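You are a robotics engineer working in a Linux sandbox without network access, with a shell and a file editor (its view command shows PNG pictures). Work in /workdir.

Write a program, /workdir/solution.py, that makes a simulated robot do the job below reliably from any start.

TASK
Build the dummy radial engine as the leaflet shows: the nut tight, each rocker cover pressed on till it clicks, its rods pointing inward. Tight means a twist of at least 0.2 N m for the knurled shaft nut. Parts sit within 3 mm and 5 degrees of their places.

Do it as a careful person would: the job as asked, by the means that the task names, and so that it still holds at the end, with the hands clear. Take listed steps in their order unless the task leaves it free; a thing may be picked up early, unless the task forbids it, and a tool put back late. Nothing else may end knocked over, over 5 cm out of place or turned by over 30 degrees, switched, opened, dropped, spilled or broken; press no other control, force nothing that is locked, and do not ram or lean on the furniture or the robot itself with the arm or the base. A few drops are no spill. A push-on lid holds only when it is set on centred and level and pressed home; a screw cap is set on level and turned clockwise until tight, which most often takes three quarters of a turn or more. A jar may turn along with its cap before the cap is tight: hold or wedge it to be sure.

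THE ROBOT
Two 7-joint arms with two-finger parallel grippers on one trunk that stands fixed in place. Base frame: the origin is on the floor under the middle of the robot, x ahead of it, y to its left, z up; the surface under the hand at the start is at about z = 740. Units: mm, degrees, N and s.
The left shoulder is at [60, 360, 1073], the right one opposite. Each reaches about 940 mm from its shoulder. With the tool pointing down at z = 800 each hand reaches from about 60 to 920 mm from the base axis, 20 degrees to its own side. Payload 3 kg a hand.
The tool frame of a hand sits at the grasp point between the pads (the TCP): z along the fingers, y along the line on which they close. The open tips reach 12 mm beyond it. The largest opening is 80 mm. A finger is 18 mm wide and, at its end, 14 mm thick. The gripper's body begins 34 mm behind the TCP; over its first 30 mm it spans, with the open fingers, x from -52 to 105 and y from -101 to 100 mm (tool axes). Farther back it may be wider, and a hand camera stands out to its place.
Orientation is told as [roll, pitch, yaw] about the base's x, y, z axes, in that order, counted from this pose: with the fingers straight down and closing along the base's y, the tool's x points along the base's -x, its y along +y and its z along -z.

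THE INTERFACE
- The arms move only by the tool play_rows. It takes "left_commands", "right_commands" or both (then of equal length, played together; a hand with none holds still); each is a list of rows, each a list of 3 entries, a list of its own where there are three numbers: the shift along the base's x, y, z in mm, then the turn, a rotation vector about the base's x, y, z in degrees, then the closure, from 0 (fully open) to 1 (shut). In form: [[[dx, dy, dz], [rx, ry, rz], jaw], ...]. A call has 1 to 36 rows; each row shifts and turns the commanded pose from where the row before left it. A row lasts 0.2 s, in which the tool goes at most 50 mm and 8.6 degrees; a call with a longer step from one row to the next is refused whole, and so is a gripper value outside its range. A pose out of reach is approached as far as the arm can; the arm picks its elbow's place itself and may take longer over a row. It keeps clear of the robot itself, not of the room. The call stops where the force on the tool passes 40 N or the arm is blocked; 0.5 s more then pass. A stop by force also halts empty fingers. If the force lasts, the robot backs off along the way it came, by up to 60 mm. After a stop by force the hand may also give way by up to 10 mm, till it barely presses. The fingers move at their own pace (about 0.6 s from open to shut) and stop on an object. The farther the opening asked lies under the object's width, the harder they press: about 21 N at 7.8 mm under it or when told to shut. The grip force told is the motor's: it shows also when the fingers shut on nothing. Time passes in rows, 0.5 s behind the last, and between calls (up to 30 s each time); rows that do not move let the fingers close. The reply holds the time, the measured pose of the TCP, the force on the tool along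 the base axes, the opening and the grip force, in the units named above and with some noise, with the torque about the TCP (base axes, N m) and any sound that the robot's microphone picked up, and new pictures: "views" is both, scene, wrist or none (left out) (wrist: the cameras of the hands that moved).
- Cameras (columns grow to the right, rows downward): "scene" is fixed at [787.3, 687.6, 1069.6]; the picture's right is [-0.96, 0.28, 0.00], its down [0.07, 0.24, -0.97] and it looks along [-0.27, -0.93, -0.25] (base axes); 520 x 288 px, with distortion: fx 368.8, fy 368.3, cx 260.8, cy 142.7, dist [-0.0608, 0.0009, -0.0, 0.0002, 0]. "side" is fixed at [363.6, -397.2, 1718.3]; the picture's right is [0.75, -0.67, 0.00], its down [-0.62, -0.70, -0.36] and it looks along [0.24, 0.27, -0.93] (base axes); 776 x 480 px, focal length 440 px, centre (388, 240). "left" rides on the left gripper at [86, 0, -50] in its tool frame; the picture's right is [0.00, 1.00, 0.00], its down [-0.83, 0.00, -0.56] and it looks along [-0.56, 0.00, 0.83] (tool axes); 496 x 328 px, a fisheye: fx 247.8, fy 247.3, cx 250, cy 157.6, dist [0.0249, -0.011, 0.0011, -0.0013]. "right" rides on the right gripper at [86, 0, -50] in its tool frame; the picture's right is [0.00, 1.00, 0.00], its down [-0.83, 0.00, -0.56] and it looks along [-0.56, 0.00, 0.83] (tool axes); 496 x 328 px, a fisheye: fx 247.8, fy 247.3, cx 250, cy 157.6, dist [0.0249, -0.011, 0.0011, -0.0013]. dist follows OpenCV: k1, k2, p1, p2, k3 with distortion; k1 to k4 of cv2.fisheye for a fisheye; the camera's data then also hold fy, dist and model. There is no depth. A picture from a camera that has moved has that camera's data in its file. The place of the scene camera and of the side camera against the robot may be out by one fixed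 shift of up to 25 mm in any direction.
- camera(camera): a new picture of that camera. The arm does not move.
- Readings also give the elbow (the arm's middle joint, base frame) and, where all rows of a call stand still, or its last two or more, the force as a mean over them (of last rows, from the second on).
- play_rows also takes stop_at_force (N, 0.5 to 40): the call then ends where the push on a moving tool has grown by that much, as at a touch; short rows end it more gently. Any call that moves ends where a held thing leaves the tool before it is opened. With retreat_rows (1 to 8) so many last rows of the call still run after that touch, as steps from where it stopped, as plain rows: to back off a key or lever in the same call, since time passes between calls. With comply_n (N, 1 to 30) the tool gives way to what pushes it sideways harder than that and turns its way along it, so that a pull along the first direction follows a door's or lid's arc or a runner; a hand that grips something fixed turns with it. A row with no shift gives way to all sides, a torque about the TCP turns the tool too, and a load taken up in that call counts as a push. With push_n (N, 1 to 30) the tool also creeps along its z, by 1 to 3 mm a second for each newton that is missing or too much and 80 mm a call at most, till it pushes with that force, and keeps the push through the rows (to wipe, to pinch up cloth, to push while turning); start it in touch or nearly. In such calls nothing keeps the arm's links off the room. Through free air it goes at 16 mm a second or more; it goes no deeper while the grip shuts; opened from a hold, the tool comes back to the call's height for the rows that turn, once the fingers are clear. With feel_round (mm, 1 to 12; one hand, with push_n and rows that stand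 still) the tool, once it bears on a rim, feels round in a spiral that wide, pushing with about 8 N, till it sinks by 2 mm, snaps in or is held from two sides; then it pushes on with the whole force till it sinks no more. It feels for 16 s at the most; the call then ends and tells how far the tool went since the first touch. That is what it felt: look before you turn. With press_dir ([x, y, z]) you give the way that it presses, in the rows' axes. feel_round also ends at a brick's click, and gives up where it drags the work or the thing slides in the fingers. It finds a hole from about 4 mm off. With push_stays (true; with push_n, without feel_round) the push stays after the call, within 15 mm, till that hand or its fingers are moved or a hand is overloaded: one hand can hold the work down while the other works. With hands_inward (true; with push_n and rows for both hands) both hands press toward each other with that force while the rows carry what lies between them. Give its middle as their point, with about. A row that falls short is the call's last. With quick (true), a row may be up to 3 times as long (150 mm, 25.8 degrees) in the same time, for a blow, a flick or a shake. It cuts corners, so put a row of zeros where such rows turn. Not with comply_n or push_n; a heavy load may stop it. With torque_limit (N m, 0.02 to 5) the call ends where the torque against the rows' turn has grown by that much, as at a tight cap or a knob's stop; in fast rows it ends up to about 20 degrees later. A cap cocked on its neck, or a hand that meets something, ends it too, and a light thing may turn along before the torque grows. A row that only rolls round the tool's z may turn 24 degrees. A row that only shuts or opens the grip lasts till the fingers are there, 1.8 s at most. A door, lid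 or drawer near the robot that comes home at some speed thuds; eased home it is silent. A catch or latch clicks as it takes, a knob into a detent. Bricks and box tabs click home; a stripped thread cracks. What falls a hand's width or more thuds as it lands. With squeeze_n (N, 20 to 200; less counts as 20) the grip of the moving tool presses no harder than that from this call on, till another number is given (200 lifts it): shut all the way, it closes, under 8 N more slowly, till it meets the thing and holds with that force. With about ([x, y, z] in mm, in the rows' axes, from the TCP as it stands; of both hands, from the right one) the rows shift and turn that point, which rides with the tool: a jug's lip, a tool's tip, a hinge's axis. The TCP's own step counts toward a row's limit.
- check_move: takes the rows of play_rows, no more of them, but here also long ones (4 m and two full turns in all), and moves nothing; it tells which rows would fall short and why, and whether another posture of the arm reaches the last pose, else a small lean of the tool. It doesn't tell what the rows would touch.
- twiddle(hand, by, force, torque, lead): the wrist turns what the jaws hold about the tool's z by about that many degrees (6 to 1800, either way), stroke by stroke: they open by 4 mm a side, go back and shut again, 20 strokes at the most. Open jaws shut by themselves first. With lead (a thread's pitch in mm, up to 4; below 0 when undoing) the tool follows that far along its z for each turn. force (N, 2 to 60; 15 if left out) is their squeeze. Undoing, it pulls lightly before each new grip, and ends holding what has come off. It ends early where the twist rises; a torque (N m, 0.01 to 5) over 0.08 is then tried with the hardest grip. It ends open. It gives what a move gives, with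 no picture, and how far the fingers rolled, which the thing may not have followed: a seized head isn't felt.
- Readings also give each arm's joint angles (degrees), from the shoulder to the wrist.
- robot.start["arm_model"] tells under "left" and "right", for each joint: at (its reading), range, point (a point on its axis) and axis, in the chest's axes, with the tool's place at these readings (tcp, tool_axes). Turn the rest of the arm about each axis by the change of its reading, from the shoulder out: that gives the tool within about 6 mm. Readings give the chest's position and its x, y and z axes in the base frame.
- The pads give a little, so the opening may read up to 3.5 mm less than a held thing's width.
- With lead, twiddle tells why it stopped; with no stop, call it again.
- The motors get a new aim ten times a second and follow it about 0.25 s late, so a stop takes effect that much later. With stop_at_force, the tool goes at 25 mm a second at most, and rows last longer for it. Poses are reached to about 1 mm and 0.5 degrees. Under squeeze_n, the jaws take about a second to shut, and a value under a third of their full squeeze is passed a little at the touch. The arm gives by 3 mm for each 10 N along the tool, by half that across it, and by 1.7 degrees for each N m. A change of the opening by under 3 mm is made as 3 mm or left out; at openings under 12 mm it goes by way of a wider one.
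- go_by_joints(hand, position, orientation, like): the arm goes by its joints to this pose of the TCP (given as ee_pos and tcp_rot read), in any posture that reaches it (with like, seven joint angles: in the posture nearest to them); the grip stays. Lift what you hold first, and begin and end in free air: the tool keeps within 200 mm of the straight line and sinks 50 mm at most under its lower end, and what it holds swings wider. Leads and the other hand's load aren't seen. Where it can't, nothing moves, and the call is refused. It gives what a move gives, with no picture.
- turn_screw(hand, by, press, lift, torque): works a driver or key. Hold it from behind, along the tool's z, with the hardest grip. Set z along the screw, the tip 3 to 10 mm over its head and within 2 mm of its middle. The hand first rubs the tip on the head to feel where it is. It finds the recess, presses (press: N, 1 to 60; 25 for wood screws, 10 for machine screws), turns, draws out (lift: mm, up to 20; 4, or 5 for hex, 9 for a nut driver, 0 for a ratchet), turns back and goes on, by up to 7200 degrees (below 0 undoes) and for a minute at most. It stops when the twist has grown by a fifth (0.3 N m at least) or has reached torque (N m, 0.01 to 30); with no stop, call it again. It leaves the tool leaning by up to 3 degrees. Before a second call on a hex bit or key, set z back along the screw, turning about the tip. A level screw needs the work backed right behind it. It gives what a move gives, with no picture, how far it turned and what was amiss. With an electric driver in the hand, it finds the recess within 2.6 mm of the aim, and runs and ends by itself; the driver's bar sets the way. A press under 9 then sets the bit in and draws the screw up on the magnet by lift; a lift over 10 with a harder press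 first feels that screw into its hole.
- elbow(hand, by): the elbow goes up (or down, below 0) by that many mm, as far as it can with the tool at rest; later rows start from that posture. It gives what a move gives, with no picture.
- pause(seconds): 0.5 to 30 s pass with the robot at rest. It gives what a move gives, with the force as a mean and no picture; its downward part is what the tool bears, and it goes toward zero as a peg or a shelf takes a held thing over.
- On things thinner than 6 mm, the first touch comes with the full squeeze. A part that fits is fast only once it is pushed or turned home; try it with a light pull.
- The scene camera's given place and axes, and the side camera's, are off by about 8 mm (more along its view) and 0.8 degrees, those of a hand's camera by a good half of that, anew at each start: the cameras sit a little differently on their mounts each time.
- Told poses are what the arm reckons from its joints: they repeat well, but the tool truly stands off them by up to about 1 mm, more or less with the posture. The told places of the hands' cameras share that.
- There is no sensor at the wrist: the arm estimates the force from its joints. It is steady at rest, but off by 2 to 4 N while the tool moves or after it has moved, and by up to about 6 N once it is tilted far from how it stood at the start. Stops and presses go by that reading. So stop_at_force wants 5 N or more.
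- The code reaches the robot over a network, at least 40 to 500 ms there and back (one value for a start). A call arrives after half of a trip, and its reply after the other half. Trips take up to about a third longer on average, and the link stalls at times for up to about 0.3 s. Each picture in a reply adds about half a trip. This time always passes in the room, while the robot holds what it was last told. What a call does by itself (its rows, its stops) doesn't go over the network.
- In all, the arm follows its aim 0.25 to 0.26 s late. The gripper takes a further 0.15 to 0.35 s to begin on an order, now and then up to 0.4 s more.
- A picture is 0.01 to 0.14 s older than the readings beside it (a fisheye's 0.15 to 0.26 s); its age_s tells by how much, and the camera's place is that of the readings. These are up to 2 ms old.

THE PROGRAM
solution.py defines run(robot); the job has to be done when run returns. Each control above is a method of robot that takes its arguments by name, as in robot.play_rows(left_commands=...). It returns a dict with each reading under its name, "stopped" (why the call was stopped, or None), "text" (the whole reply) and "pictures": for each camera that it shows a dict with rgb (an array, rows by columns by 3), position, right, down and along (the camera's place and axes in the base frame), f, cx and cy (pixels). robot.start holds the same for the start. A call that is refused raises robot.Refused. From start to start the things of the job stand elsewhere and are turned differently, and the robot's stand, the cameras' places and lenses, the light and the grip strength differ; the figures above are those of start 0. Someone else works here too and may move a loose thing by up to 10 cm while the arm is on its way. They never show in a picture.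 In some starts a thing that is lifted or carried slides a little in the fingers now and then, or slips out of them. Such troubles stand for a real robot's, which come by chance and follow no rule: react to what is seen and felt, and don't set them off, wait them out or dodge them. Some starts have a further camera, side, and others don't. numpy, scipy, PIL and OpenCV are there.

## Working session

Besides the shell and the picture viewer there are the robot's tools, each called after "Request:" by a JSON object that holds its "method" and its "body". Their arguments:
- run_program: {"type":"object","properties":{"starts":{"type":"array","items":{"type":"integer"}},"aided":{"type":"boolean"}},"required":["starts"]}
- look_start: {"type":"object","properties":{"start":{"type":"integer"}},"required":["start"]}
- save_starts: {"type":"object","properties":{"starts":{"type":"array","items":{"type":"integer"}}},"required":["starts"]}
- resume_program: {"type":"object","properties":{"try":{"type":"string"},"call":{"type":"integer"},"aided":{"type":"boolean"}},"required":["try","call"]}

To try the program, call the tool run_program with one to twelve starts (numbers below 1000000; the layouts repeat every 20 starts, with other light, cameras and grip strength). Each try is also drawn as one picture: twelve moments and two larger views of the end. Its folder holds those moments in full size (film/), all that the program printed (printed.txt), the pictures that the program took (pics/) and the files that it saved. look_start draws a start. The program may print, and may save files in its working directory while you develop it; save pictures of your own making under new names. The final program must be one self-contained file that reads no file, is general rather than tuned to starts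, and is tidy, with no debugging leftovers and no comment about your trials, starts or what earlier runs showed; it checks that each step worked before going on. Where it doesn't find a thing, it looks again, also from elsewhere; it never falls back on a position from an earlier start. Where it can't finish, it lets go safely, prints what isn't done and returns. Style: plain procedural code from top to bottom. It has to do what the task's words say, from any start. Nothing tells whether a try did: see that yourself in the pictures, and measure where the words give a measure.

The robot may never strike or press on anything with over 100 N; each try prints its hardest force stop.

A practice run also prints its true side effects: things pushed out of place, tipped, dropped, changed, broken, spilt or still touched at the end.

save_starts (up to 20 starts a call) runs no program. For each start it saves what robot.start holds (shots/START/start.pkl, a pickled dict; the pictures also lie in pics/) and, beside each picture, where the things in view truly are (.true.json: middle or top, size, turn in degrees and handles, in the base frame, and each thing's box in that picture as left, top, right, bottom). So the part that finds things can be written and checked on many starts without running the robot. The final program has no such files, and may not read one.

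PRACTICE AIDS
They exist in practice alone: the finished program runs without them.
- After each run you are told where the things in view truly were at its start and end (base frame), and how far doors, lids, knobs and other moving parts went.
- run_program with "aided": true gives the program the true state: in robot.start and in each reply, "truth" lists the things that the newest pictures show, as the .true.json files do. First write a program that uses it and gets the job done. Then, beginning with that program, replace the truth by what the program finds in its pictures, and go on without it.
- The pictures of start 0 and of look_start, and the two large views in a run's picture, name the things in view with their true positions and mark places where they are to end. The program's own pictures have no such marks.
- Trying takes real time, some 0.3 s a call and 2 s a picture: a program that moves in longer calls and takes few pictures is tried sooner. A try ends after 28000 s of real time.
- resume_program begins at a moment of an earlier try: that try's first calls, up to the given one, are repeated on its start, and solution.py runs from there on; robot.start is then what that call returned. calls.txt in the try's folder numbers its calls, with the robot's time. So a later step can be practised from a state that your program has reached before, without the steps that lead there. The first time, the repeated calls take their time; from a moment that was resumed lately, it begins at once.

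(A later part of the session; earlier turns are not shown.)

```bash
cd /workdir && cat src/b.py src/c.py
```

```text
# Moving an arm

def make_arm(robot, hand):
    joints = robot.start["arm_model"][hand]
    chest = pose(*robot.start["chest position"])
    tool = pose(*joints["tcp"])
    tool[:3, :3] = np.transpose(joints["tool_axes"]) * [-1, 1, -1]
    arm = Record(robot=robot, hand=hand, side=1 if hand == "left" else -1, rest=np.array(joints["at"]),
                 pivots=apply(chest, joints["point"]), axes=np.array(joints["axis"]), rest_tool=chest @ tool,
                 limits=np.transpose(joints["range"]), mount=np.eye(4), jaw=0.0, clicks=0, load=None, parked=False,
                 calibrated=False, strength=0.0)
    take_readings(arm, robot.start)
    arm.aim = arm.tool
    return arm


def take_readings(arm, reply):
    roll, pitch, yaw = reply[arm.hand + "_tcp_rot"]
    arm.tool = pose(*reply[arm.hand + "_ee_pos"], yaw, pitch, roll)
    arm.angles = np.array(reply[arm.hand + "_joint angles"])
    arm.opening, arm.strength = reply[arm.hand + "_opening"], max(arm.strength, reply[arm.hand + "_grasp_force"])
    arm.clicks += "snap" in reply["text"]
    arm.stopped, arm.picture = reply["stopped"], (reply.get("pictures") or {}).get(arm.hand)
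    if arm.stopped:
        arm.aim = arm.tool


def forward(arm, angles):
    """The hand's pose at these joint angles, and a point on each joint's axis with that axis."""
    chain, pivots, axes = np.eye(4), [], []
    for pivot, axis, turn in zip(arm.pivots, arm.axes, angles - arm.rest):
        pivots.append(apply(chain, pivot))
        axes.append(chain[:3, :3] @ axis)
        joint = nudge([0, 0, 0, *axis * turn])
        joint[:3, 3] = pivot - joint[:3, :3] @ pivot
        chain = chain @ joint
    return chain @ arm.rest_tool, np.array(pivots), np.array(axes)


def solve(arm, goal, swing):
    """The joint angles for this pose with the third joint at swing, or None."""
    reach = goal[:2, 3] - arm.pivots[0, :2]
    heading = -arm.side * np.degrees(np.arctan2(reach[1], reach[0]))
    angles = np.array([heading - swing, 20, swing, 125, 0, 35, (heading + arm.side * yaw_of(goal) + 225) % 360 - 225])
    free = [0, 1, 3, 4, 5, 6]
    for _ in range(12):
        tool, pivots, axes = forward(arm, angles)
        error = between(tool, goal)
        if np.abs(error).max() < 0.5:
            return angles
        rates = np.hstack([np.radians(np.cross(axes, tool[:3, 3] - pivots)), axes])[free].T
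        step = np.linalg.lstsq(rates, error, rcond=None)[0]
        angles[free] += step * min(1, 35 / np.abs(step).max())
    return None


def comfortable(job, arm, angles):
    """Whether this posture keeps off the joints' limits, and its elbow and wrist off the wall."""
    if angles is None or (np.minimum(angles - arm.limits[0], arm.limits[1] - angles) < [10, 10, 10, 5, 10, 10, 10]).any():
        return False
    if angles[3] < 40:
        return False
    _, pivots, axes = forward(arm, angles)
    elbow_reach = 111 * abs(axes[3, 1]) + 60 * np.sqrt(1 - min(axes[3, 1] ** 2, 1))
    return pivots[3, 1] - elbow_reach > job.wall + 10 and pivots[5, 1] - 60 > job.wall + 10


def staging(job, goal):
    """The pose above goal at which the hand may turn any way without meeting anything."""
    x, y, z = goal[:3, 3]
    if z < CRUISE:
        x = min(max(x, 420), job.leaflet_foot - 20)
    return pose(x, max(y, job.wall + 140), max(z, CRUISE)) @ pose(*-goal[:3, 3]) @ goal


def posture(job, arm, goal):
    """Joint angles at the staging pose from which the arm gets to goal, or None."""
    if np.hypot(*(goal[:2, 3] - arm.pivots[0, :2])) > 850:
        return None
    for swing in (0, 25, -25, 50, -50):
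        angles = solve(arm, goal, swing)
        if angles is None:
            return None
        staged = solve(arm, staging(job, goal), swing) if comfortable(job, arm, angles) else None
        if comfortable(job, arm, staged) and abs(staged[6] - angles[6]) < 90:
            return staged
    return None


def rows_through(arm, goals, pace, turn_pace=8.0):
    rows = []
    for goal in goals:
        step = between(arm.aim, goal)
        count = int(max(np.linalg.norm(step[:3]) / pace, np.linalg.norm(step[3:]) / turn_pace)) + 1
        rows += [[(step[:3] / count).tolist(), (step[3:] / count).tolist(), arm.jaw]] * count
        arm.aim = goal
    return rows


def play(arm, rows, views="none", **options):
    take_readings(arm, arm.robot.play_rows(**{arm.hand + "_commands": rows}, views=views, **options))
    if arm.load and arm.opening < arm.load.opening - 8:
        part, arm.load = arm.load.part, None
        raise Mishap(f"the {part.name} slipped out of the fingers")


def still(arm, count):
    return [[[0, 0, 0], [0, 0, 0], arm.jaw]] * count


def move(arm, *goals, pace=35.0, settle=0, **options):
    """Goes through these poses in straight lines at pace mm a row; tells whether it got there without a stop."""
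    arm.parked = False
    play(arm, rows_through(arm, goals, pace) + still(arm, settle), **options)
    return not arm.stopped


def set_opening(arm, opening, **options):
    arm.jaw = 1 - opening / 80
    play(arm, still(arm, 2), **options)


def look(arm, goal):
    """Goes to goal and takes a picture at rest."""
    if not move(arm, goal, settle=3, views="wrist"):
        raise Mishap(f"the {arm.hand} arm was stopped on its way")
    if apart(arm.tool, goal) > 2:
        arm.aim = arm.tool
    return make_view(arm.picture, arm.hand, arm.tool, arm.opening, arm.mount)


def rise(job, arm):
    """Takes the hand straight up and then away from the wall and the leaflet."""
    if arm.aim[2, 3] < CRUISE - 1:
        stage = staging(job, arm.aim)
        if not move(arm, at_height(arm.aim, max(CRUISE - 40, arm.aim[2, 3])), stage):
            raise Mishap(f"the {arm.hand} arm was stopped on its way up")


def swing_to(job, arm, goal):
    """Takes the hand by its joints to the staging pose of goal."""
    angles, stage = posture(job, arm, goal), staging(job, goal)
    if angles is None:
        raise Mishap(f"the {arm.hand} arm does not reach a place")
    rise(job, arm)
    try:
        reply = arm.robot.go_by_joints(hand=arm.hand, position=stage[:3, 3].tolist(), like=angles.tolist(),
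                                       orientation=Rotation.from_matrix(stage[:3, :3]).as_euler("xyz", True).tolist())
    except arm.robot.Refused as refusal:
        raise Mishap(f"the {arm.hand} arm found no way: {refusal}") from None
    arm.aim, arm.parked = stage, False
    take_readings(arm, reply)
    if arm.stopped:
        play(arm, still(arm, 1))
        raise Mishap(f"the {arm.hand} arm was stopped on its way")


def park(job, arm):
    if not arm.parked:
        swing_to(job, arm, pose(330, arm.side * 340, TABLE + 400))
        arm.parked = True


def travel(job, arm, goal):
    """Clears the other arm out of the way and brings this one above goal."""
    for other in job.arms:
        if other is not arm:
            park(job, other)
    swing_to(job, arm, goal)
# Choosing how to take a part

def obstacles(job, besides=None):
    """Points on everything that stands on the bench."""
    return np.vstack([job.fixtures, apply(job.plate, job.engine.cloud)]
                     + [apply(item.place, item.part.cloud) for item in job.loose if item is not besides])


def clearance(job, points, tool, opening):
    """The least gap between the hand and these points, the wall and the table."""
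    boxes = hand_boxes(opening)
    near = apply(inv(tool), points[np.abs(points[:, :2] - tool[:2, 3]).max(1) < 170])[:, None]
    gaps = np.linalg.norm(np.maximum(np.maximum(boxes[:, ::2] - near, near - boxes[:, 1::2]), 0), axis=-1)
    corners = apply(tool, np.array([box(*bounds) for bounds in boxes]))
    return min(gaps.min(initial=50), corners[..., 1].min() - job.wall, corners[2:, :, 2].min() - TABLE)


def effort(job, arm, points, tool, way, least_room=3.5):
    """How awkward it is for this arm to stand at tool with its fingers open; infinite where it can't."""
    room = clearance(job, points, tool, way.opening)
    if room < least_room or posture(job, arm, tool) is None:
        return np.inf
    return way.cost + max(12 - room, 0) + np.hypot(*(tool[:2, 3] - arm.pivots[0, :2])) / 150


def turned(part, place):
    """The poses that mean the same for this part."""
    return [place] if part.keyed else [place @ pose(yaw=yaw) for yaw in range(0, 360, 15)]


def release_pose(part, tool):
    """Over the shaft the palm stays above it, and the part slides the rest of the way by itself."""
    return tool if part.keyed else at_height(tool, max(tool[2, 3], TABLE + SHAFT_TOP + 4 - PALM))


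def cheapest(options):
    """The first entry of the (cost, ...) tuples with the least finite cost, or None."""
    return min((option for option in options if option[0] < np.inf), key=lambda option: option[0], default=None)


def ways_to_seat(job, part, seat):
    """(cost, arm, hold, the part's pose on the plate) for each way to bring a part to this seat."""
    points = obstacles(job)
    ways = [cheapest((effort(job, arm, points, release_pose(part, job.plate @ at @ way.grasp), way, 1.5), arm, way, at)
                     for at in turned(part, seat)) for arm in job.arms for way in part.holds]
    return [way for way in ways if way]


def way_to_take(job, arm, item, way):
    """(cost, the item's pose as the hand takes it), or None."""
    points = obstacles(job, item)
    return cheapest((effort(job, arm, points, place @ way.grasp, way), place) for place in turned(item.part, item.place))


def plan_mounting(job, part, seats):
    """The best way to bring a loose part straight to one of these seats, the most awkward seat first; or None."""
    takes = {}
    for ways in sorted((ways_to_seat(job, part, seat) for seat in seats), key=lambda ways: -min([99] + [w[0] for w in ways])):
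        plans = []
        for cost, arm, way, at in ways:
            for item in job.loose:
                if item.part is part:
                    if (arm, item, way) not in takes:
                        takes[arm, item, way] = way_to_take(job, arm, item, way)
                    take = takes[arm, item, way]
                    if take:
                        plans.append((cost + take[0] + 2 * arm.parked + 5 * item.failures,
                                      Record(arm=arm, item=item, way=way, start=take[1], seat=at)))
        if plans:
            return cheapest(plans)[1]
    return None


def plan_fetching(job, part):
    """The best way to take a loose part in any hold, so as to lay it down at a better place; or None."""
    takes = [(way_to_take(job, arm, item, way), arm, item, way) for item in job.loose if item.part is part
             for arm in job.arms for way in part.other_holds]
    best = cheapest((take[0] + 5 * item.failures, Record(arm=arm, item=item, way=way, start=take[1]))
                    for take, arm, item, way in takes if take)


def free_place(job, arm, part, way, seats):
    """Where on the mat this arm can lay the part down, best so that it can then go to one of the seats."""
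    points = obstacles(job)
    onward = [option for seat in seats for option in ways_to_seat(job, part, seat)]
    spots = np.stack(np.meshgrid(*(np.arange(low + 50, high - 49, 25) for low, high in job.mat.T)), -1).reshape(-1, 2)
    room = np.array([np.linalg.norm(points[:, :2] - spot, axis=1).min() for spot in spots])
    merit = np.minimum(room, 110) - 0.1 * np.linalg.norm(spots - (450, 0), axis=1)
    fallback = None
    for spot in spots[np.argsort(-merit)][:25]:
        for yaw in range(0, 360, 45):
            item = Record(part=part, place=pose(*spot, TABLE, yaw) @ pose(-part.middle[0]))
            lie = apply(item.place, part.cloud[::5])[:, None, :2]
            near = points[np.linalg.norm(points[:, :2] - spot, axis=1) < 70, :2]
            if (np.linalg.norm(lie - near, axis=-1).min(initial=99) > 12 and spot[1] > job.wall + 150
                    and effort(job, arm, points, item.place @ way.grasp, way) < np.inf):
                if any(way_to_take(job, next_arm, item, next_way) for _, next_arm, next_way, _ in onward):
                    return item.place
                fallback = item.place if fallback is None else fallback
    if fallback is None:
        raise RuntimeError(f"there is no room to lay the {part.name} down")
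    return fallback
```

```bash
cd /workdir && cat src/d.py src/e.py
```

```text
# Looking the bench over

def look_past_load(job, arm, goal):
    travel(job, arm, goal)
    view = look(arm, goal)
    if arm.load:
        blank_out(view, apply(view.tool @ arm.load.held, arm.load.part.cloud))
    return view


def survey_views(job):
    """Pictures of the whole mat and its surroundings; the arm with a load goes last."""
    views, middle = [], job.mat[:, 1].mean()
    for arm in sorted(job.arms, key=lambda arm: arm.load is not None):
        inner, outer = (middle + 130, middle + 310) if arm.side > 0 else (middle - 90, max(middle - 250, job.wall + 160))
        for ahead, y, pitch in ((60, outer, 20), (260, outer, 8), (260, inner, 8), (60, inner, 20)):
            goal = pose(job.mat[0, 0] + ahead, y, TABLE + 260, pitch=pitch) @ pose(86, 0, -50)
            goal = next((at for at in (pose(-back) @ goal for back in range(0, 200, 20)) if posture(job, arm, at) is not None), None)
            if goal is not None:
                views.append(look_past_load(job, arm, goal))
    return views


def read_room(job):
    """Finds the mat and what the hands must keep clear of. Returns the pictures that it took."""
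    views = [look_past_load(job, arm, pose(430, arm.side * 250, TABLE + 280, pitch=15)) for arm in job.arms]
    job.mat = find_mat(overhead(views))
    job.wall = find_wall(overhead(views), job.mat)
    near = survey_views(job)
    top = overhead(views + near)
    job.mat = find_mat(top)
    job.wall, job.leaflet, job.clutter = find_wall(top, job.mat), find_leaflet(top, job.mat), find_clutter(top, job.mat)
    job.fixtures, job.leaflet_foot = np.vstack([job.leaflet, job.clutter]), job.leaflet[:, 0].min(initial=1000)
    return near


def locate_engine(job, views):
    job.plate, quality = find_engine(views, job.mat, job.engine)
    if quality < 0.5:
        raise Mishap("the engine is not in sight")


def locate_parts(job, views):
    for view in views:
        view.camera = view.told @ job.arms[HANDS.index(view.hand)].mount
    carried = [arm.load.part for arm in job.arms if arm.load]
    wanted = [part for part in KIT for _ in open_seats(job, part)[carried.count(part):]]
    job.loose = find_parts(views, wanted, job.plate)
    clutter = job.clutter
    for item in job.loose:
        clutter = clutter[np.linalg.norm(clutter[:, :2] - centre_of(item)[:2], axis=1) > 60]
    job.fixtures = np.vstack([job.leaflet, clutter])


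def fit_mount(views, plate):
    """How the camera truly sits, from views of the bare plate; with the plate's pose and the misfit in pixels."""
    matches = []
    for view in views:
        points, normal, weight, _ = seen_edges(view, PLATE, view.plate)
        uv = project(view, apply(view.plate, points))
        offset, strength = edge_offsets(view, uv, normal, 1.5)
        matches.append((view, points, normal, (uv * normal).sum(1) + offset, np.sqrt(weight * strength / 4)))

    def misfit(x):
        errors = [x / [10, 10, 10, 1, 1, 1, 50, 50, 50]]
        for view, points, normal, measured, trust in matches:
            view.camera = view.told @ nudge(x[:6])
            uv = project(view, apply(plate @ pose(x[6], x[7], 0, x[8]), points))
            errors.append(trust * ((uv * normal).sum(1) - measured))
        return np.concatenate(errors)

    result = least_squares(misfit, np.zeros(9), loss="soft_l1", f_scale=0.3)
    x = result.x
    return nudge(x[:6]), plate @ pose(x[6], x[7], 0, x[8]), np.abs(result.fun[9:]).sum() / sum(m[4].sum() for m in matches)


def calibrate(job, arm):
    """Measures the hand camera's place by looking at the bare plate from several sides."""
    views, centre = [], job.plate[:3, 3]
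    for yaw, height, x, y in ((0, 165, -10, 70), (0, 125, 20, -70), (90, 155, 10, 60), (90, 125, 30, -50),
                              (180, 125, 20, -60), (180, 165, -10, 60)):
        wish = pose(*centre + (0, 0, height), -arm.side * yaw) @ pose(x, y)
        toward = (arm.pivots[0] - centre) * [1, 1, 0]
        goals = [pose(*toward / np.linalg.norm(toward) * back) @ wish for back in range(0, 120, 20)]
        goal = next((at for at in goals if clearance(job, obstacles(job), at, 80) > 15 and posture(job, arm, at) is not None), None)
        if goal is not None:
            view = look_past_load(job, arm, goal)
            view.plate, quality = fit(view, PLATE, job.plate, (20, 20, 8, 0, 0, 3), (3, 3, 3, 1, 1, 2))
            if quality < 0.55:
                raise Mishap("the plate is not where it was")
            views.append(view)
    mount, plate, misfit = fit_mount(views, job.plate)
    if len(views) < 4 or misfit > 0.8:
        raise Mishap("the views of the plate do not agree")
    arm.mount, job.plate, arm.calibrated = mount, plate, True


# Handling the parts

def open_seats(job, part):
    return [seat for seat in part.seats if not any(other is part and apart(seat, at) < 10 for other, at in job.mounted)]


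def set_mounted(job, mounted):
    job.mounted, job.engine = mounted, joined([(PLATE, np.eye(4))] + mounted)


def pick(job, plan):
    """Takes the part up. Returns False, with its new place noted, where it no longer lies as planned."""
    arm, item, way, part = plan.arm, plan.item, plan.way, plan.item.part
    above = raised(plan.start @ way.grasp, 75)
    travel(job, arm, plan.start @ way.grasp)
    arm.jaw = 1 - way.opening / 80
    place, quality = fit(look(arm, above), part, plan.start, (10, 10, 0, 0, 0, 180))
    if quality < part.sure:
        raise Mishap(f"a {part.name} is not where it was")
    item.place, goal = place, place @ way.grasp
    if abs(between(plan.start, place)[5]) > 8 or clearance(job, obstacles(job, item), goal, way.opening) < 2:
        return False
    item.failures += 1
    if not (move(arm, raised(goal, 45)) and move(arm, goal, stop_at_force=10)):
        raise Mishap(f"the hand met something on its way to a {part.name}")
    set_opening(arm, 0)
    if not min(way.width - 4.5, 12 if part is COVER else 99) < arm.opening < way.width + 4:
        set_opening(arm, way.opening)
        raise Mishap(f"the fingers did not close well on a {part.name}")
    job.loose.remove(item)
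    arm.load = Record(part=part, way=way, held=inv(way.grasp), opening=arm.opening)
    rise(job, arm)
    return True


def let_go(arm):
    opening, arm.load = arm.load.way.opening, None
    set_opening(arm, opening)


def see_load(arm, view):
    """Measures how the part lies in the fingers, and leaves it out of later fits in the view."""
    load = arm.load
    start = view.tool @ load.held
    frame = np.eye(4)
    sideways = abs(load.held[0, 0]) < 0.7
    for span in ((2.5, 1.5, 3, 0, 4, 0), (6, 2, 9, 0, 20, 0)):
        span = np.array(span, float)[[1, 0, 2, 4, 3, 5]] if sideways else span
        place, quality = fit(view, load.part, start, span, (2, 2, 2, 1, 1, 1) if load.part.keyed else (2, 2, 1, 0.5, 1, 0))
        if quality > load.part.sure + 0.1:
            break
    if quality < load.part.sure - 0.1:
        raise Mishap(f"the {load.part.name} does not lie well in the fingers")
    load.held = inv(view.tool) @ place
    blank_out(view, apply(place, load.part.cloud))


def see_seat(job, view, part, seat):
    """Where this seat is, by the engine's place in the view."""
    plate, quality = fit(view, job.engine, job.plate, (5, 5, 0, 0, 0, 3), (2, 2, 1, 0.15, 0.15, 2))
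    if quality < 0.5:
        raise Mishap("the engine is not where it was")
    job.plate = pose(*plate[:2, 3], TABLE, yaw_of(plate))
    place = at_height(plate @ seat, TABLE + seat[2, 3])
    if part is COVER:
        head = pose(z=COVER.seats[0][2, 3] - DECK)
        cylinder, quality = fit(view, CYLINDER, place @ inv(head), (1.5, 1.5, 0, 0, 0, 1.5), (1, 1, 0, 0, 0, 1))
        place = cylinder @ head if quality > CYLINDER.sure else place
    return pose(*place[:3, 3], yaw_of(place))


def enter(arm, part, goal):
    """Lowers the part onto its pegs, stud, boss or shaft, circling a little if it rests on them."""
    deep = raised(goal, part.entry - 7)
    move(arm, raised(goal, part.entry + 8), pace=25)
    move(arm, deep, pace=3)
    for radius in (1.2, 2.2, None):
        if arm.stopped or arm.tool[2, 3] - goal[2, 3] < part.entry - 2:
            return not arm.stopped
        if radius:
            turns = np.radians(np.arange(0, 361, 30))
            move(arm, *[pose(radius * np.cos(a), radius * np.sin(a)) @ deep @ pose(yaw=radius * np.sin(2 * a) * part.keyed)
                        for a in turns], deep)
    return False


def insert(job, arm, seat):
    """Brings the load to its seat and lets go of it there. Returns the seat's pose, or None if it won't go on."""
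    part = arm.load.part
    travel(job, arm, job.plate @ seat @ inv(arm.load.held))
    hover = at_height(job.plate @ seat, TABLE + SHAFT_TOP + 15) @ inv(arm.load.held)
    for _ in range(3):
        view = look(arm, hover)
        see_load(arm, view)
        place = see_seat(job, view, part, seat)
        goal = place @ inv(arm.load.held)
        move(arm, at_height(goal, hover[2, 3]))
        if enter(arm, part, goal):
            rest = release_pose(part, raised(goal, -1))
            if rest[2, 3] < arm.aim[2, 3]:
                move(arm, rest, stop_at_force=10)
            let_go(arm)
            return place
        hover = raised(goal, part.entry + 18)
    return None


def lay_down(job, arm):
    """Puts the load on a free place of the mat."""
    part, way = arm.load.part, arm.load.way
    place = free_place(job, arm, part, way, open_seats(job, part))
    goal = place @ way.grasp
    travel(job, arm, goal)
    move(arm, at_height(goal, CRUISE - 40), raised(goal, 25))
    move(arm, raised(goal, 0.5), stop_at_force=8)
    let_go(arm)
    job.loose.append(Record(part=part, place=place, failures=0))
    rise(job, arm)


def see_seated(view, part, place):
    """The part's pose at or just above this place, whether that is home, and the fit's quality."""
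    span = (2, 2, 7, 0, 4, 2) if part.keyed else (1, 1, 12, 0, 0, 0)
    seen, quality = fit(view, part, place, span, (1, 1, 2, 2, 2, 2) if part.keyed else (0.5, 0.5, 2, 2, 2, 0))
    return seen, quality


def press_cover(arm, place):
    """Presses the cover home with the shut fingertips, till it clicks."""
    clicks = arm.clicks
    top = pose(*place[:3, 3] + (0, 0, 24), yaw_of(place) + 90 * round(between(place, arm.aim)[5] / 90))
    arm.jaw = 1.0
    move(arm, raised(top, 15), settle=3)
    for force in (22, 34):
        if arm.clicks == clicks:
            move(arm, raised(top, -force / STIFFNESS), pace=3)
    move(arm, raised(top, 30))
    return arm.clicks > clicks


def mount_one(job, part):
    """Takes one step toward having one more part of this kind on the engine."""
    seats = open_seats(job, part)
    direct = plan_mounting(job, part, seats)
    plan = direct or plan_fetching(job, part)
    if not plan:
        raise Mishap(f"no {part.name} can be taken")
    if not pick(job, plan):
        return
    arm, clicks = plan.arm, plan.arm.clicks
    place = insert(job, arm, plan.seat) if direct else None
    if place is None:
        lay_down(job, arm)
        return
    seen, quality = see_seated(look(arm, raised(arm.tool, 45)), part, place)
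    error = between(place, seen)
    if quality < part.sure - 0.1:
        raise Mishap(f"the {part.name} is not on its seat")
    if np.linalg.norm(error[:3]) > (5 if part is COVER else 2.5) or np.linalg.norm(error[3:]) > 5:
        job.loose.append(Record(part=part, place=seen, failures=0))
        return
    if part is COVER and arm.clicks == clicks and not press_cover(arm, seen @ pose(z=-error[2])):
        job.undone.append("a rocker cover did not click")
    set_mounted(job, job.mounted + [(part, plan.seat)])


def tighten_nut(job):
    """Runs the nut down and turns on till the fingers skid over its knurl, which shows in their opening."""
    centre = job.plate[:2, 3]
    options = []
    for arm in job.arms:
        for yaw in range(-180, 180, 10):
            angles = posture(job, arm, pose(*centre, TABLE + 94.5, yaw))
            if angles is not None:
                options.append((abs(angles[6] - arm.limits[:, 6].mean()) - 5 * arm.strength, arm, yaw))
    if not options:
        raise RuntimeError("the nut is out of reach")
    _, arm, yaw = cheapest(options)
    seat = pose(z=NUT.seats[0][2, 3])
    middle = pose(*centre, TABLE + 94.5, yaw)
    travel(job, arm, middle)
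    arm.jaw = 0.45
    view = look(arm, raised(middle, 45))
    middle = pose(*see_seat(job, view, NUT, seat)[:2, 3], TABLE + 94.5, yaw)
    if not (move(arm, raised(middle, 25)) and move(arm, middle, stop_at_force=10)):
        raise Mishap("the hand met something on its way to the nut")
    skids = 0
    for stroke in range(16):
        arm.jaw = 0.45
        play(arm, still(arm, 1) + rows_through(arm, [middle, middle @ pose(yaw=110)], 35, 23))
        arm.jaw = 1.0
        play(arm, still(arm, 2) + rows_through(arm, [middle, middle @ pose(yaw=-85)], 35, 23))
        openings = [arm.opening]
        for turn in (-92.5, -100, -107.5):
            move(arm, middle @ pose(yaw=turn))
            openings.append(arm.opening)
        skids = skids + 1 if np.ptp(openings) > 0.35 else 0
        if skids == 3:
            break
    set_opening(arm, 44)
    rise(job, arm)
    set_mounted(job, job.mounted[:-1] + [(NUT, pose(z=80))])
    job.tight = True
# The job

def look_over(job):
    """Finds the engine and the loose parts anew, and measures the cameras' places if that is still to do."""
    views = read_room(job) if job.mat is None else survey_views(job)
    locate_engine(job, views)
    for arm in job.arms:
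        if not arm.calibrated:
            calibrate(job, arm)
    locate_parts(job, views)
    for arm in job.arms:
        if arm.load:
            lay_down(job, arm)


def build(job):
    for part in KIT:
        for _ in range(3 * len(part.seats) + 3):
            if open_seats(job, part):
                mount_one(job, part)
        if open_seats(job, part):
            raise RuntimeError(f"a {part.name} would not go on")
        if part is NUT and not job.tight:
            tighten_nut(job)


def run(robot):
    job = Record(arms=[make_arm(robot, hand) for hand in HANDS], mat=None, wall=-1000.0, leaflet_foot=1000.0,
                 loose=[], tight=False, undone=[])
    set_mounted(job, [])
    for _ in range(12):
        try:
            look_over(job)
            build(job)
            break
        except Mishap as mishap:
            print("Looking again:", mishap)
    for arm in job.arms:
        park(job, arm)
    print(job.undone, len(job.mounted))
```

```bash
cd /workdir && cat mk.py wrap.txt rp.py off.py
```

```text
"""mk.py [run_dir N] : dev solution (optionally replaying a tape up to call N); mk.py final: the plain program."""
import sys,off
src=open('main.py').read()
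if sys.argv[1:]==['final']: open('solution.py','w').write(src); sys.exit()
rep='[]'
if len(sys.argv)>2: rep=f'(lambda f: [pickle.load(f) for _ in range({int(sys.argv[2])+1})])(open("/workdir/runs/{sys.argv[1]}/tape.pkl", "rb"))'
open('solution.py','w').write(src+open('wrap.txt').read().replace('REPLAY_HERE',rep))


_run = run


def run(robot):
    import os, pickle, sys, time, traceback
    np.set_printoptions(linewidth=250, suppress=True, precision=2)
    offline = type(robot).__name__ == "Taped"
    log = sys.stdout if offline else open("log.txt", "w", buffering=1)
    tape = open(os.devnull if offline else "tape.pkl", "wb")
    old = REPLAY_HERE
    G = globals()
    state = dict(n=0, quiet=0, job=None)

    def say(*a):
        print(*a, file=log)

    class Proxy:
        Refused = robot.Refused
        start = old[0][2] if old else robot.start

        def __getattr__(self, name):
            def call(**kw):
                state["n"] += 1
                n = state["n"]
                try:
                    r = old[n][2] if n < len(old) else getattr(robot, name)(**kw)
                except robot.Refused as x:
                    say("REFUSED", name, kw.get("position"), kw.get("orientation"), x)
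                    state["n"] -= 1
                    raise
                pickle.dump((name, kw, r), tape); tape.flush()
                h = kw.get("hand") or ("left" if "left_commands" in kw else "right")
                heard = [l for l in r["text"].split("\n") if l.startswith("heard")]
                say(f"#{n} {r['clock']} {h[0]}{'J' if name[0] == 'g' else len(kw.get(h + '_commands', []))}", r[h + "_ee_pos"], r[h + "_tcp_rot"], "op", r[h + "_opening"],
                    r[h + "_grasp_force"], "F", r[h + "_force"], "T", r[h + "_wrist_torque"][2], "PIC" if r.get("pictures") else "", "STOP " + r["stopped"] if r["stopped"] else "", *heard,
                    *([np.round(r[h + "_joint angles"]).astype(int).tolist()] if name[0] == "g" else []))
                return r
            return call
    pickle.dump(("start", {}, Proxy.start), tape)

    def patch(name, after, quiet=0):
        f = G[name]
        def g(*a, **k):
            state["quiet"] += quiet
            try:
                r = f(*a, **k)
            finally:
                state["quiet"] -= quiet
            after(r, *a, **k)
            return r
        G[name] = g

    def on_fit(r, view, part, place, span, slack=None):
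        if not state["quiet"]:
            say("   fit", getattr(part, "name", "engine"), "q %.2f" % r[1], between(np.eye(4), inv(place) @ r[0]), "at", r[0][:3, 3], "%.1f" % yaw_of(r[0]))
            if offline:
                robot.fits.append((state["n"], view, part, r[0], r[1], view.free.copy()))
    patch("fit", on_fit)
    patch("find_parts", lambda r, *a: say("PARTS", [(i.part.name[:3], *i.place[:2, 3].round().astype(int).tolist(), round(yaw_of(i.place)), round(float(i.quality), 2)) for i in r]), 1)
    patch("find_engine", lambda r, *a: say("ENGINE", r[0][:2, 3], round(yaw_of(r[0])), r[1]), 1)
    patch("fit_mount", lambda r, *a: say("MOUNT", between(np.eye(4), r[0]), r[1][:2, 3], round(yaw_of(r[1]), 1), "misfit %.2f" % r[2]))
    patch("read_room", lambda r, job: say("ROOM", job.mat.ravel(), job.wall, job.leaflet_foot, np.ptp(job.leaflet[job.leaflet[:, 2] == TABLE, 1]) if len(job.leaflet) else None, len(job.clutter)))
    def on_plan(r, job, part, *a):
        if r:
            say("PLAN", part.name, r.arm.hand, "hold", (part.holds + part.other_holds).index(r.way), "from", r.start[:3, 3], round(yaw_of(r.start)),
                "seat %d" % round(yaw_of(r.seat) / SLOT) if hasattr(r, "seat") else "RELAY")
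    patch("plan_mounting", on_plan)
    patch("plan_fetching", on_plan)
    patch("set_mounted", lambda r, job, m: (state.update(job=job), say("MOUNTED", len(m))))
    patch("enter", lambda r, arm, part, goal: say("ENTER", part.name, r, "height %.1f" % (arm.tool[2, 3] - goal[2, 3]), "err", between(goal, arm.tool)[[0, 1, 5]]))
    def shout(*a):
        say("SAY", *a)
        if not offline:
            sys.stdout.write(f"#{state['n']} " + " ".join(map(str, a)) + "\n")
    G["print"] = lambda *a, **k: __import__("builtins").print(*a, **k) if k else shout(*a)
    t = time.process_time()
    try:
        _run(Proxy())
    except Exception:
        if offline:
            raise
        shout(traceback.format_exc()[-600:])
    say("END cpu %.0f" % (time.process_time() - t))
"""Offline replay of a tape with the current source (or the run's own with own=True)."""
from off import *
import io,contextlib
class End(BaseException): pass
def tape(run):
    f=open(f'/workdir/runs/{run}/tape.pkl','rb'); T=[]
    while True:
        try: T.append(pickle.load(f))
        except Exception: return T
def replay(run,upto=10**6,own=False):
    T=tape(run)
    class Taped:
        offline=True; Refused=KeyError; start=T[0][2]; fits=[]; n=0
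        def __getattr__(s,name):
            def call(**kw):
                s.n+=1
                if s.n>=min(len(T),upto+1) or T[s.n][0]!=name: raise End()
                return T[s.n][2]
            return call
    src=open(f'/workdir/runs/{run}/solution.py').read().split('\n\n\n_run = run')[0]+'\n' if own else open('/workdir/main.py').read()
    G={'__name__':'x'}; exec(src+open('/workdir/wrap.txt').read().replace('REPLAY_HERE','[]'),G); r=Taped(); out=io.StringIO()
    with contextlib.redirect_stdout(out):
        try: G['run'](r)
        except End: pass
    r.log=out.getvalue(); r.G=G
    return r
def fitsheet(r,sel,out='v/m1.png',size=260,cols=6):
    ims=[]
    for n,v,part,pl,q,free in r.fits:
        if sel(n,getattr(part,'name','engine'),q):
            v.free=free; ims.append(draw(v,part,pl,size,text=f"#{n} {getattr(part,'name','engine')[:3]} {q:.2f}"))
    sheet(ims,out,cols); print(len(ims))
def pics(run,ns,out='v/m1.png',cols=3):
    T=tape(run); ims=[]
    for n in ns:
        for p in T[n][2]['pictures'].values():
            im=(255*(p['rgb'][::-1,::-1,::-1]/255.)**0.8).astype(np.uint8).copy(); cv2.putText(im,str(n),(5,18),0,0.6,(255,255,255),2); ims.append(im)
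    sheet(ims,out,cols)
import sys,pickle,glob,time,numpy as np,cv2,importlib.util,os
src=''.join(open(f).read()+'\n\n' for f in sorted(glob.glob('/workdir/src/*.py')))
open('/workdir/main.py','w').write(src.rstrip()+'\n')
import main
from main import *
np.set_printoptions(linewidth=200,suppress=True,precision=2)
def toview(p,mount=np.eye(4)):
    r=p['rpy']; return make_view(p,p['cam'],pose(*p['ee'],r[2],r[1],r[0]),p['opening'],mount)
def survey_set(s):
    P=pickle.load(open(glob.glob(f'/workdir/runs/00[67]_start{s}/pics.pkl')[0],'rb'))
    tr=[p for p in P if p['truth']][-1]['truth']
    return [toview(p) for p in P if p['tag']=='first'],[toview(p) for p in P if p['tag']=='survey'],[p for p in P if p['truth']][0]['truth']
def rgb(view): return np.clip(view.soft-25,0,255)[:,:,::-1].astype(np.uint8)
def draw(view,part,place,size=300,half=None,text=''):
    pts,n,w,_=seen_edges(view,part,place); uv=project(view,apply(place,pts))
    if len(uv)<2: return np.zeros((size,size,3),np.uint8)
    c=(uv.max(0)+uv.min(0))/2; h=half or (uv.max(0)-uv.min(0)).max()/2+8; s=size/2/h
    M=np.array([[-s,0,size/2+s*c[0]],[0,-s,size/2+s*c[1]]])
    im=cv2.warpAffine((255*(rgb(view)/255.)**0.7).astype(np.uint8),M,(size,size),flags=cv2.INTER_CUBIC)
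    off,st=edge_offsets(view,uv,n,1.5)
    for q,o,t in zip(uv@M[:,:2].T+M[:,2],off,st):
        cv2.circle(im,(int(q[0]*8),int(q[1]*8)),6,(0,255,255) if t>0 and abs(o)<.9 else (255,0,255),-1,cv2.LINE_AA,3)
    if text: cv2.putText(im,text,(2,13),0,0.42,(0,0,0),3); cv2.putText(im,text,(2,13),0,0.42,(255,255,255),1)
    return im
def sheet(ims,out,cols=5):
    ims=list(ims)
    while len(ims)%cols: ims.append(np.zeros_like(ims[0]))
    cv2.imwrite(out,np.vstack([np.hstack(ims[i:i+cols]) for i in range(0,len(ims),cols)]))
def topimg(top):
    g=top[...,2]; return np.nan_to_num(np.clip(np.exp(np.dstack([g-top[...,1],g,g+top[...,0]])),0,255)).astype(np.uint8)
def cell(p): return int((p[1]+750)/CELL),int((p[0]-150)/CELL)
```

```bash
cd /workdir && ls runs | tail -20; ls runs/019_start0 runs/019_start0/* | head -40; cat shape.py
```

```text
015_start11
015_start12
015_start13
015_start14
015_start2
015_start3
015_start5
015_start7
015_start8
015_start9
016_start19
017_start19
018_start0
018_start19
018_start3
018_start5
019_start0
019_start19
019_start3
019_start5
runs/019_start0/calls.txt
runs/019_start0/film.png
runs/019_start0/log.txt
runs/019_start0/printed.txt
runs/019_start0/solution.py
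runs/019_start0/tape.pkl

runs/019_start0:
calls.txt
film
film.png
log.txt
pics
printed.txt
solution.py
tape.pkl

runs/019_start0/film:
00_0s.png
01_36s.png
02_72s.png
03_126s.png
04_183s.png
05_254s.png
06_362s.png
07_503s.png
08_655s.png
09_816s.png
10_955s.png
11_1068s.png

runs/019_start0/pics:
000_left.json
000_left.png
000_right.json
000_right.png
000_scene.json
000_scene.png
000_side.json
000_side.png
from off import *
D=[d for d in pickle.load(open('cylviews.pkl','rb')) if not (d[1]=='019_start0' and d[2]>166)]
P0=dict(cx1=7.5,ch=10.9,cz1=10.5,cz2=21.,tx0=-56.7,th=8.7,tz0=0.5,tz1=7.3,hx0=-7.,hx1=7.6,hh=8.9,hz0=19.,hz1=24.3,s=3.,sz=30.1,sx=0.,
  f0=-49.5,fp=3.83,ft=2.,fh=14.,fz0=2.,fz1=11.5,fz2=22.,g0=-11.,gp=3.8,gh=16.,gz0=2.,gz1=13.,gz2=23.6,fb=14.,gb=16.,cb=10.9)
def arch2(x0,x1,half,z0,z1,z2,base):
    a=np.radians([0,30,60,90]); side=[(base,z0)]+list(zip(half*np.cos(a),z1+(z2-z1)*np.sin(a)))
    return np.array([[x,s*y,z] for x in (x0,x1) for s in (-1,1) for y,z in side])
def pieces(p):
    p=Record(**p)
    return [(arch2(p.f0,p.cx1,p.ch,0,p.cz1,p.cz2,p.ch),1.5),(box(p.tx0,p.f0,-p.th,p.th,p.tz0,p.tz1),2),
     (np.vstack([box(p.hx0,p.hx1,-p.hh,p.hh,p.hz0,p.hz1-.5),box(p.hx0+.5,p.hx1-.5,.5-p.hh,p.hh-.5,p.hz0,p.hz1)]),2),
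     (np.vstack([box(-p.s,p.s,-p.s,p.s,p.hz1,p.sz-1),box(1-p.s,p.s-1,1-p.s,p.s-1,p.hz1,p.sz)])+(p.sx,0,0),1.5)]\
     +[(arch2(p.f0+p.fp*i,p.f0+p.fp*i+p.ft,p.fh,p.fz0,p.fz1,p.fz2,p.fh),1 if i==0 else .3) for i in range(10)]\
     +[(arch2(p.g0+p.gp*i,p.g0+p.gp*i+p.ft,p.gh,p.gz0,p.gz1,p.gz2,p.gh),1 if i==4 else .3) for i in range(5)]
def verts(p): return np.vstack([v for v,_ in pieces(p)])
def bind(M,p):
    PC=pieces(p); first=np.cumsum([0]+[len(v) for v,_ in PC]); B=[]
    for pt,t,o in zip(M.point,M.tangent,M.owner):
        V=PC[o][0]-pt; al=V@t; on=np.flatnonzero(np.linalg.norm(V-al[:,None]*t,axis=1)<1e-3)
        a=on[al[on].argmin()]; b=on[al[on].argmax()]; B.append((first[o]+a,first[o]+b,-al[a]/(al[b]-al[a])))
    B=np.array(B); return B[:,0].astype(int),B[:,1].astype(int),B[:,2:]
def solve_shape(P,free,rounds=5,fixed_pose=False):
    views=[Record(**d[3]) for d in D]; poses=[d[4].copy() for d in D]
    for i,d in enumerate(D):
        if d[0]=='hand': poses[i]=pose(*d[4][:3,3],yaw_of(d[4]))
    for it in range(rounds):
        M=model(pieces(P),keyed=True,middle=(-21,0,17)); a,b,s=bind(M,P); V=verts(P)
        dV=np.stack([(verts({**P,k:P[k]+.01})-V)/.01 for k in free],-1); dP=dV[a]*(1-s[...,None])+dV[b]*s[...,None]
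        H=np.eye(len(free))/1.5**2; g=np.array([P0[k]-P[k] for k in free])/1.5**2; Q={}
        for i,(d,v) in enumerate(zip(D,views)):
            if d[0]=='engine':
                if it==0: poses[i]=fit(v,joined([(PLATE,np.eye(4))]+[(Record(**{**M.__dict__,'weight':M.weight*.1}),CYLINDER.seats[k]) for k in d[5]]),poses[i],(2,2,1,0,0,1),(1,1,.7,.15,.15,1))[0]
                pls=[poses[i]@CYLINDER.seats[k] for k in d[5]]; sl=np.array([.25,.25,.15,.1,.1,.3])
            else:
                poses[i],q=refine(v,M,poses[i],(1,1,0,0,0,1) if d[0]=='table' else (1,1,.7,.5,.3,1)); pls=[poses[i]]; sl=np.array([2,2,.15,.1,.1,2] if d[0]=='table' else [2,2,1,.5,.3,2])
            for pl in pls:
                keep=outline(M,apply(inv(pl),v.camera[:3,3])); pts=M.point[keep]; uv=project(v,apply(pl,pts))
                al=(project(v,apply(pl,pts+.05*M.tangent[keep]))-uv)/.05; size=np.maximum(np.linalg.norm(al,axis=1),1e-6); n=al[:,::-1]*[-1,1]/size[:,None]
                ok=sample(v.free,uv)>.9
                if ok.mean()<.7: continue
                off,st=edge_offsets(v,uv,n,2.0 if it<2 else 1.5); w=M.weight[keep]*size*ok
                Q.setdefault(d[0],[]).append(w@(np.minimum(2*st,1)*(np.abs(off)<.6))/w.sum())
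                w=w*st/(1+(off/.6)**2); R=np.einsum('nk,nkj->nj',n,pixel_rates(v,pl,pts)[1])
                J=np.einsum('nk,nkj->nj',R[:,:3],dP[keep]); A=R*sl; S=np.linalg.inv(np.eye(6)*8+A.T@(A*w[:,None])); C=J.T@(A*w[:,None])
                H+=J.T@(J*w[:,None])-C@S@C.T; g+=J.T@(w*off)-C@S@(A.T@(w*off))
        P={**P,**{k:P[k]+x for k,x in zip(free,np.linalg.solve(H,g)*1.3)}}
        print({k:round(float(np.mean(q)),3) for k,q in Q.items()},flush=True)
    print({k:round(float(P[k]),2) for k in free}); return P,poses
if __name__=='__main__':
    P,poses=solve_shape(P0,[k for k in P0 if k not in('fb','gb','cb')],9); pickle.dump((P,poses),open('cylP.pkl','wb'))
    M=model(pieces(P),keyed=True,middle=(-21,0,17)); ims=[]
    for i in ([i for i,d in enumerate(D) if d[0]=='hand'][::12]): ims.append(draw(Record(**D[i][3]),M,poses[i],520))
    c=[]
    for i,d in enumerate(D):
        if d[0]=='engine':
            v=Record(**d[3])
            for k in d[5]:
                pl=poses[i]@CYLINDER.seats[k]; e=apply(inv(pl),v.camera[:3,3])-(-21,0,15)
                if seen_edges(v,M,pl)[3]>.97: c.append((np.linalg.norm(e),np.degrees(np.arctan2(abs(e[1]),e[0])),v,pl))
    for lo,hi in ((0,20),(40,80),(80,120),(120,180)):
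        _,_,v,pl=min((x for x in c if lo<=x[1]<hi),key=lambda x:x[0]); ims.append(draw(v,M,pl,520))
    sheet(ims,'v/m1.png',3)
```

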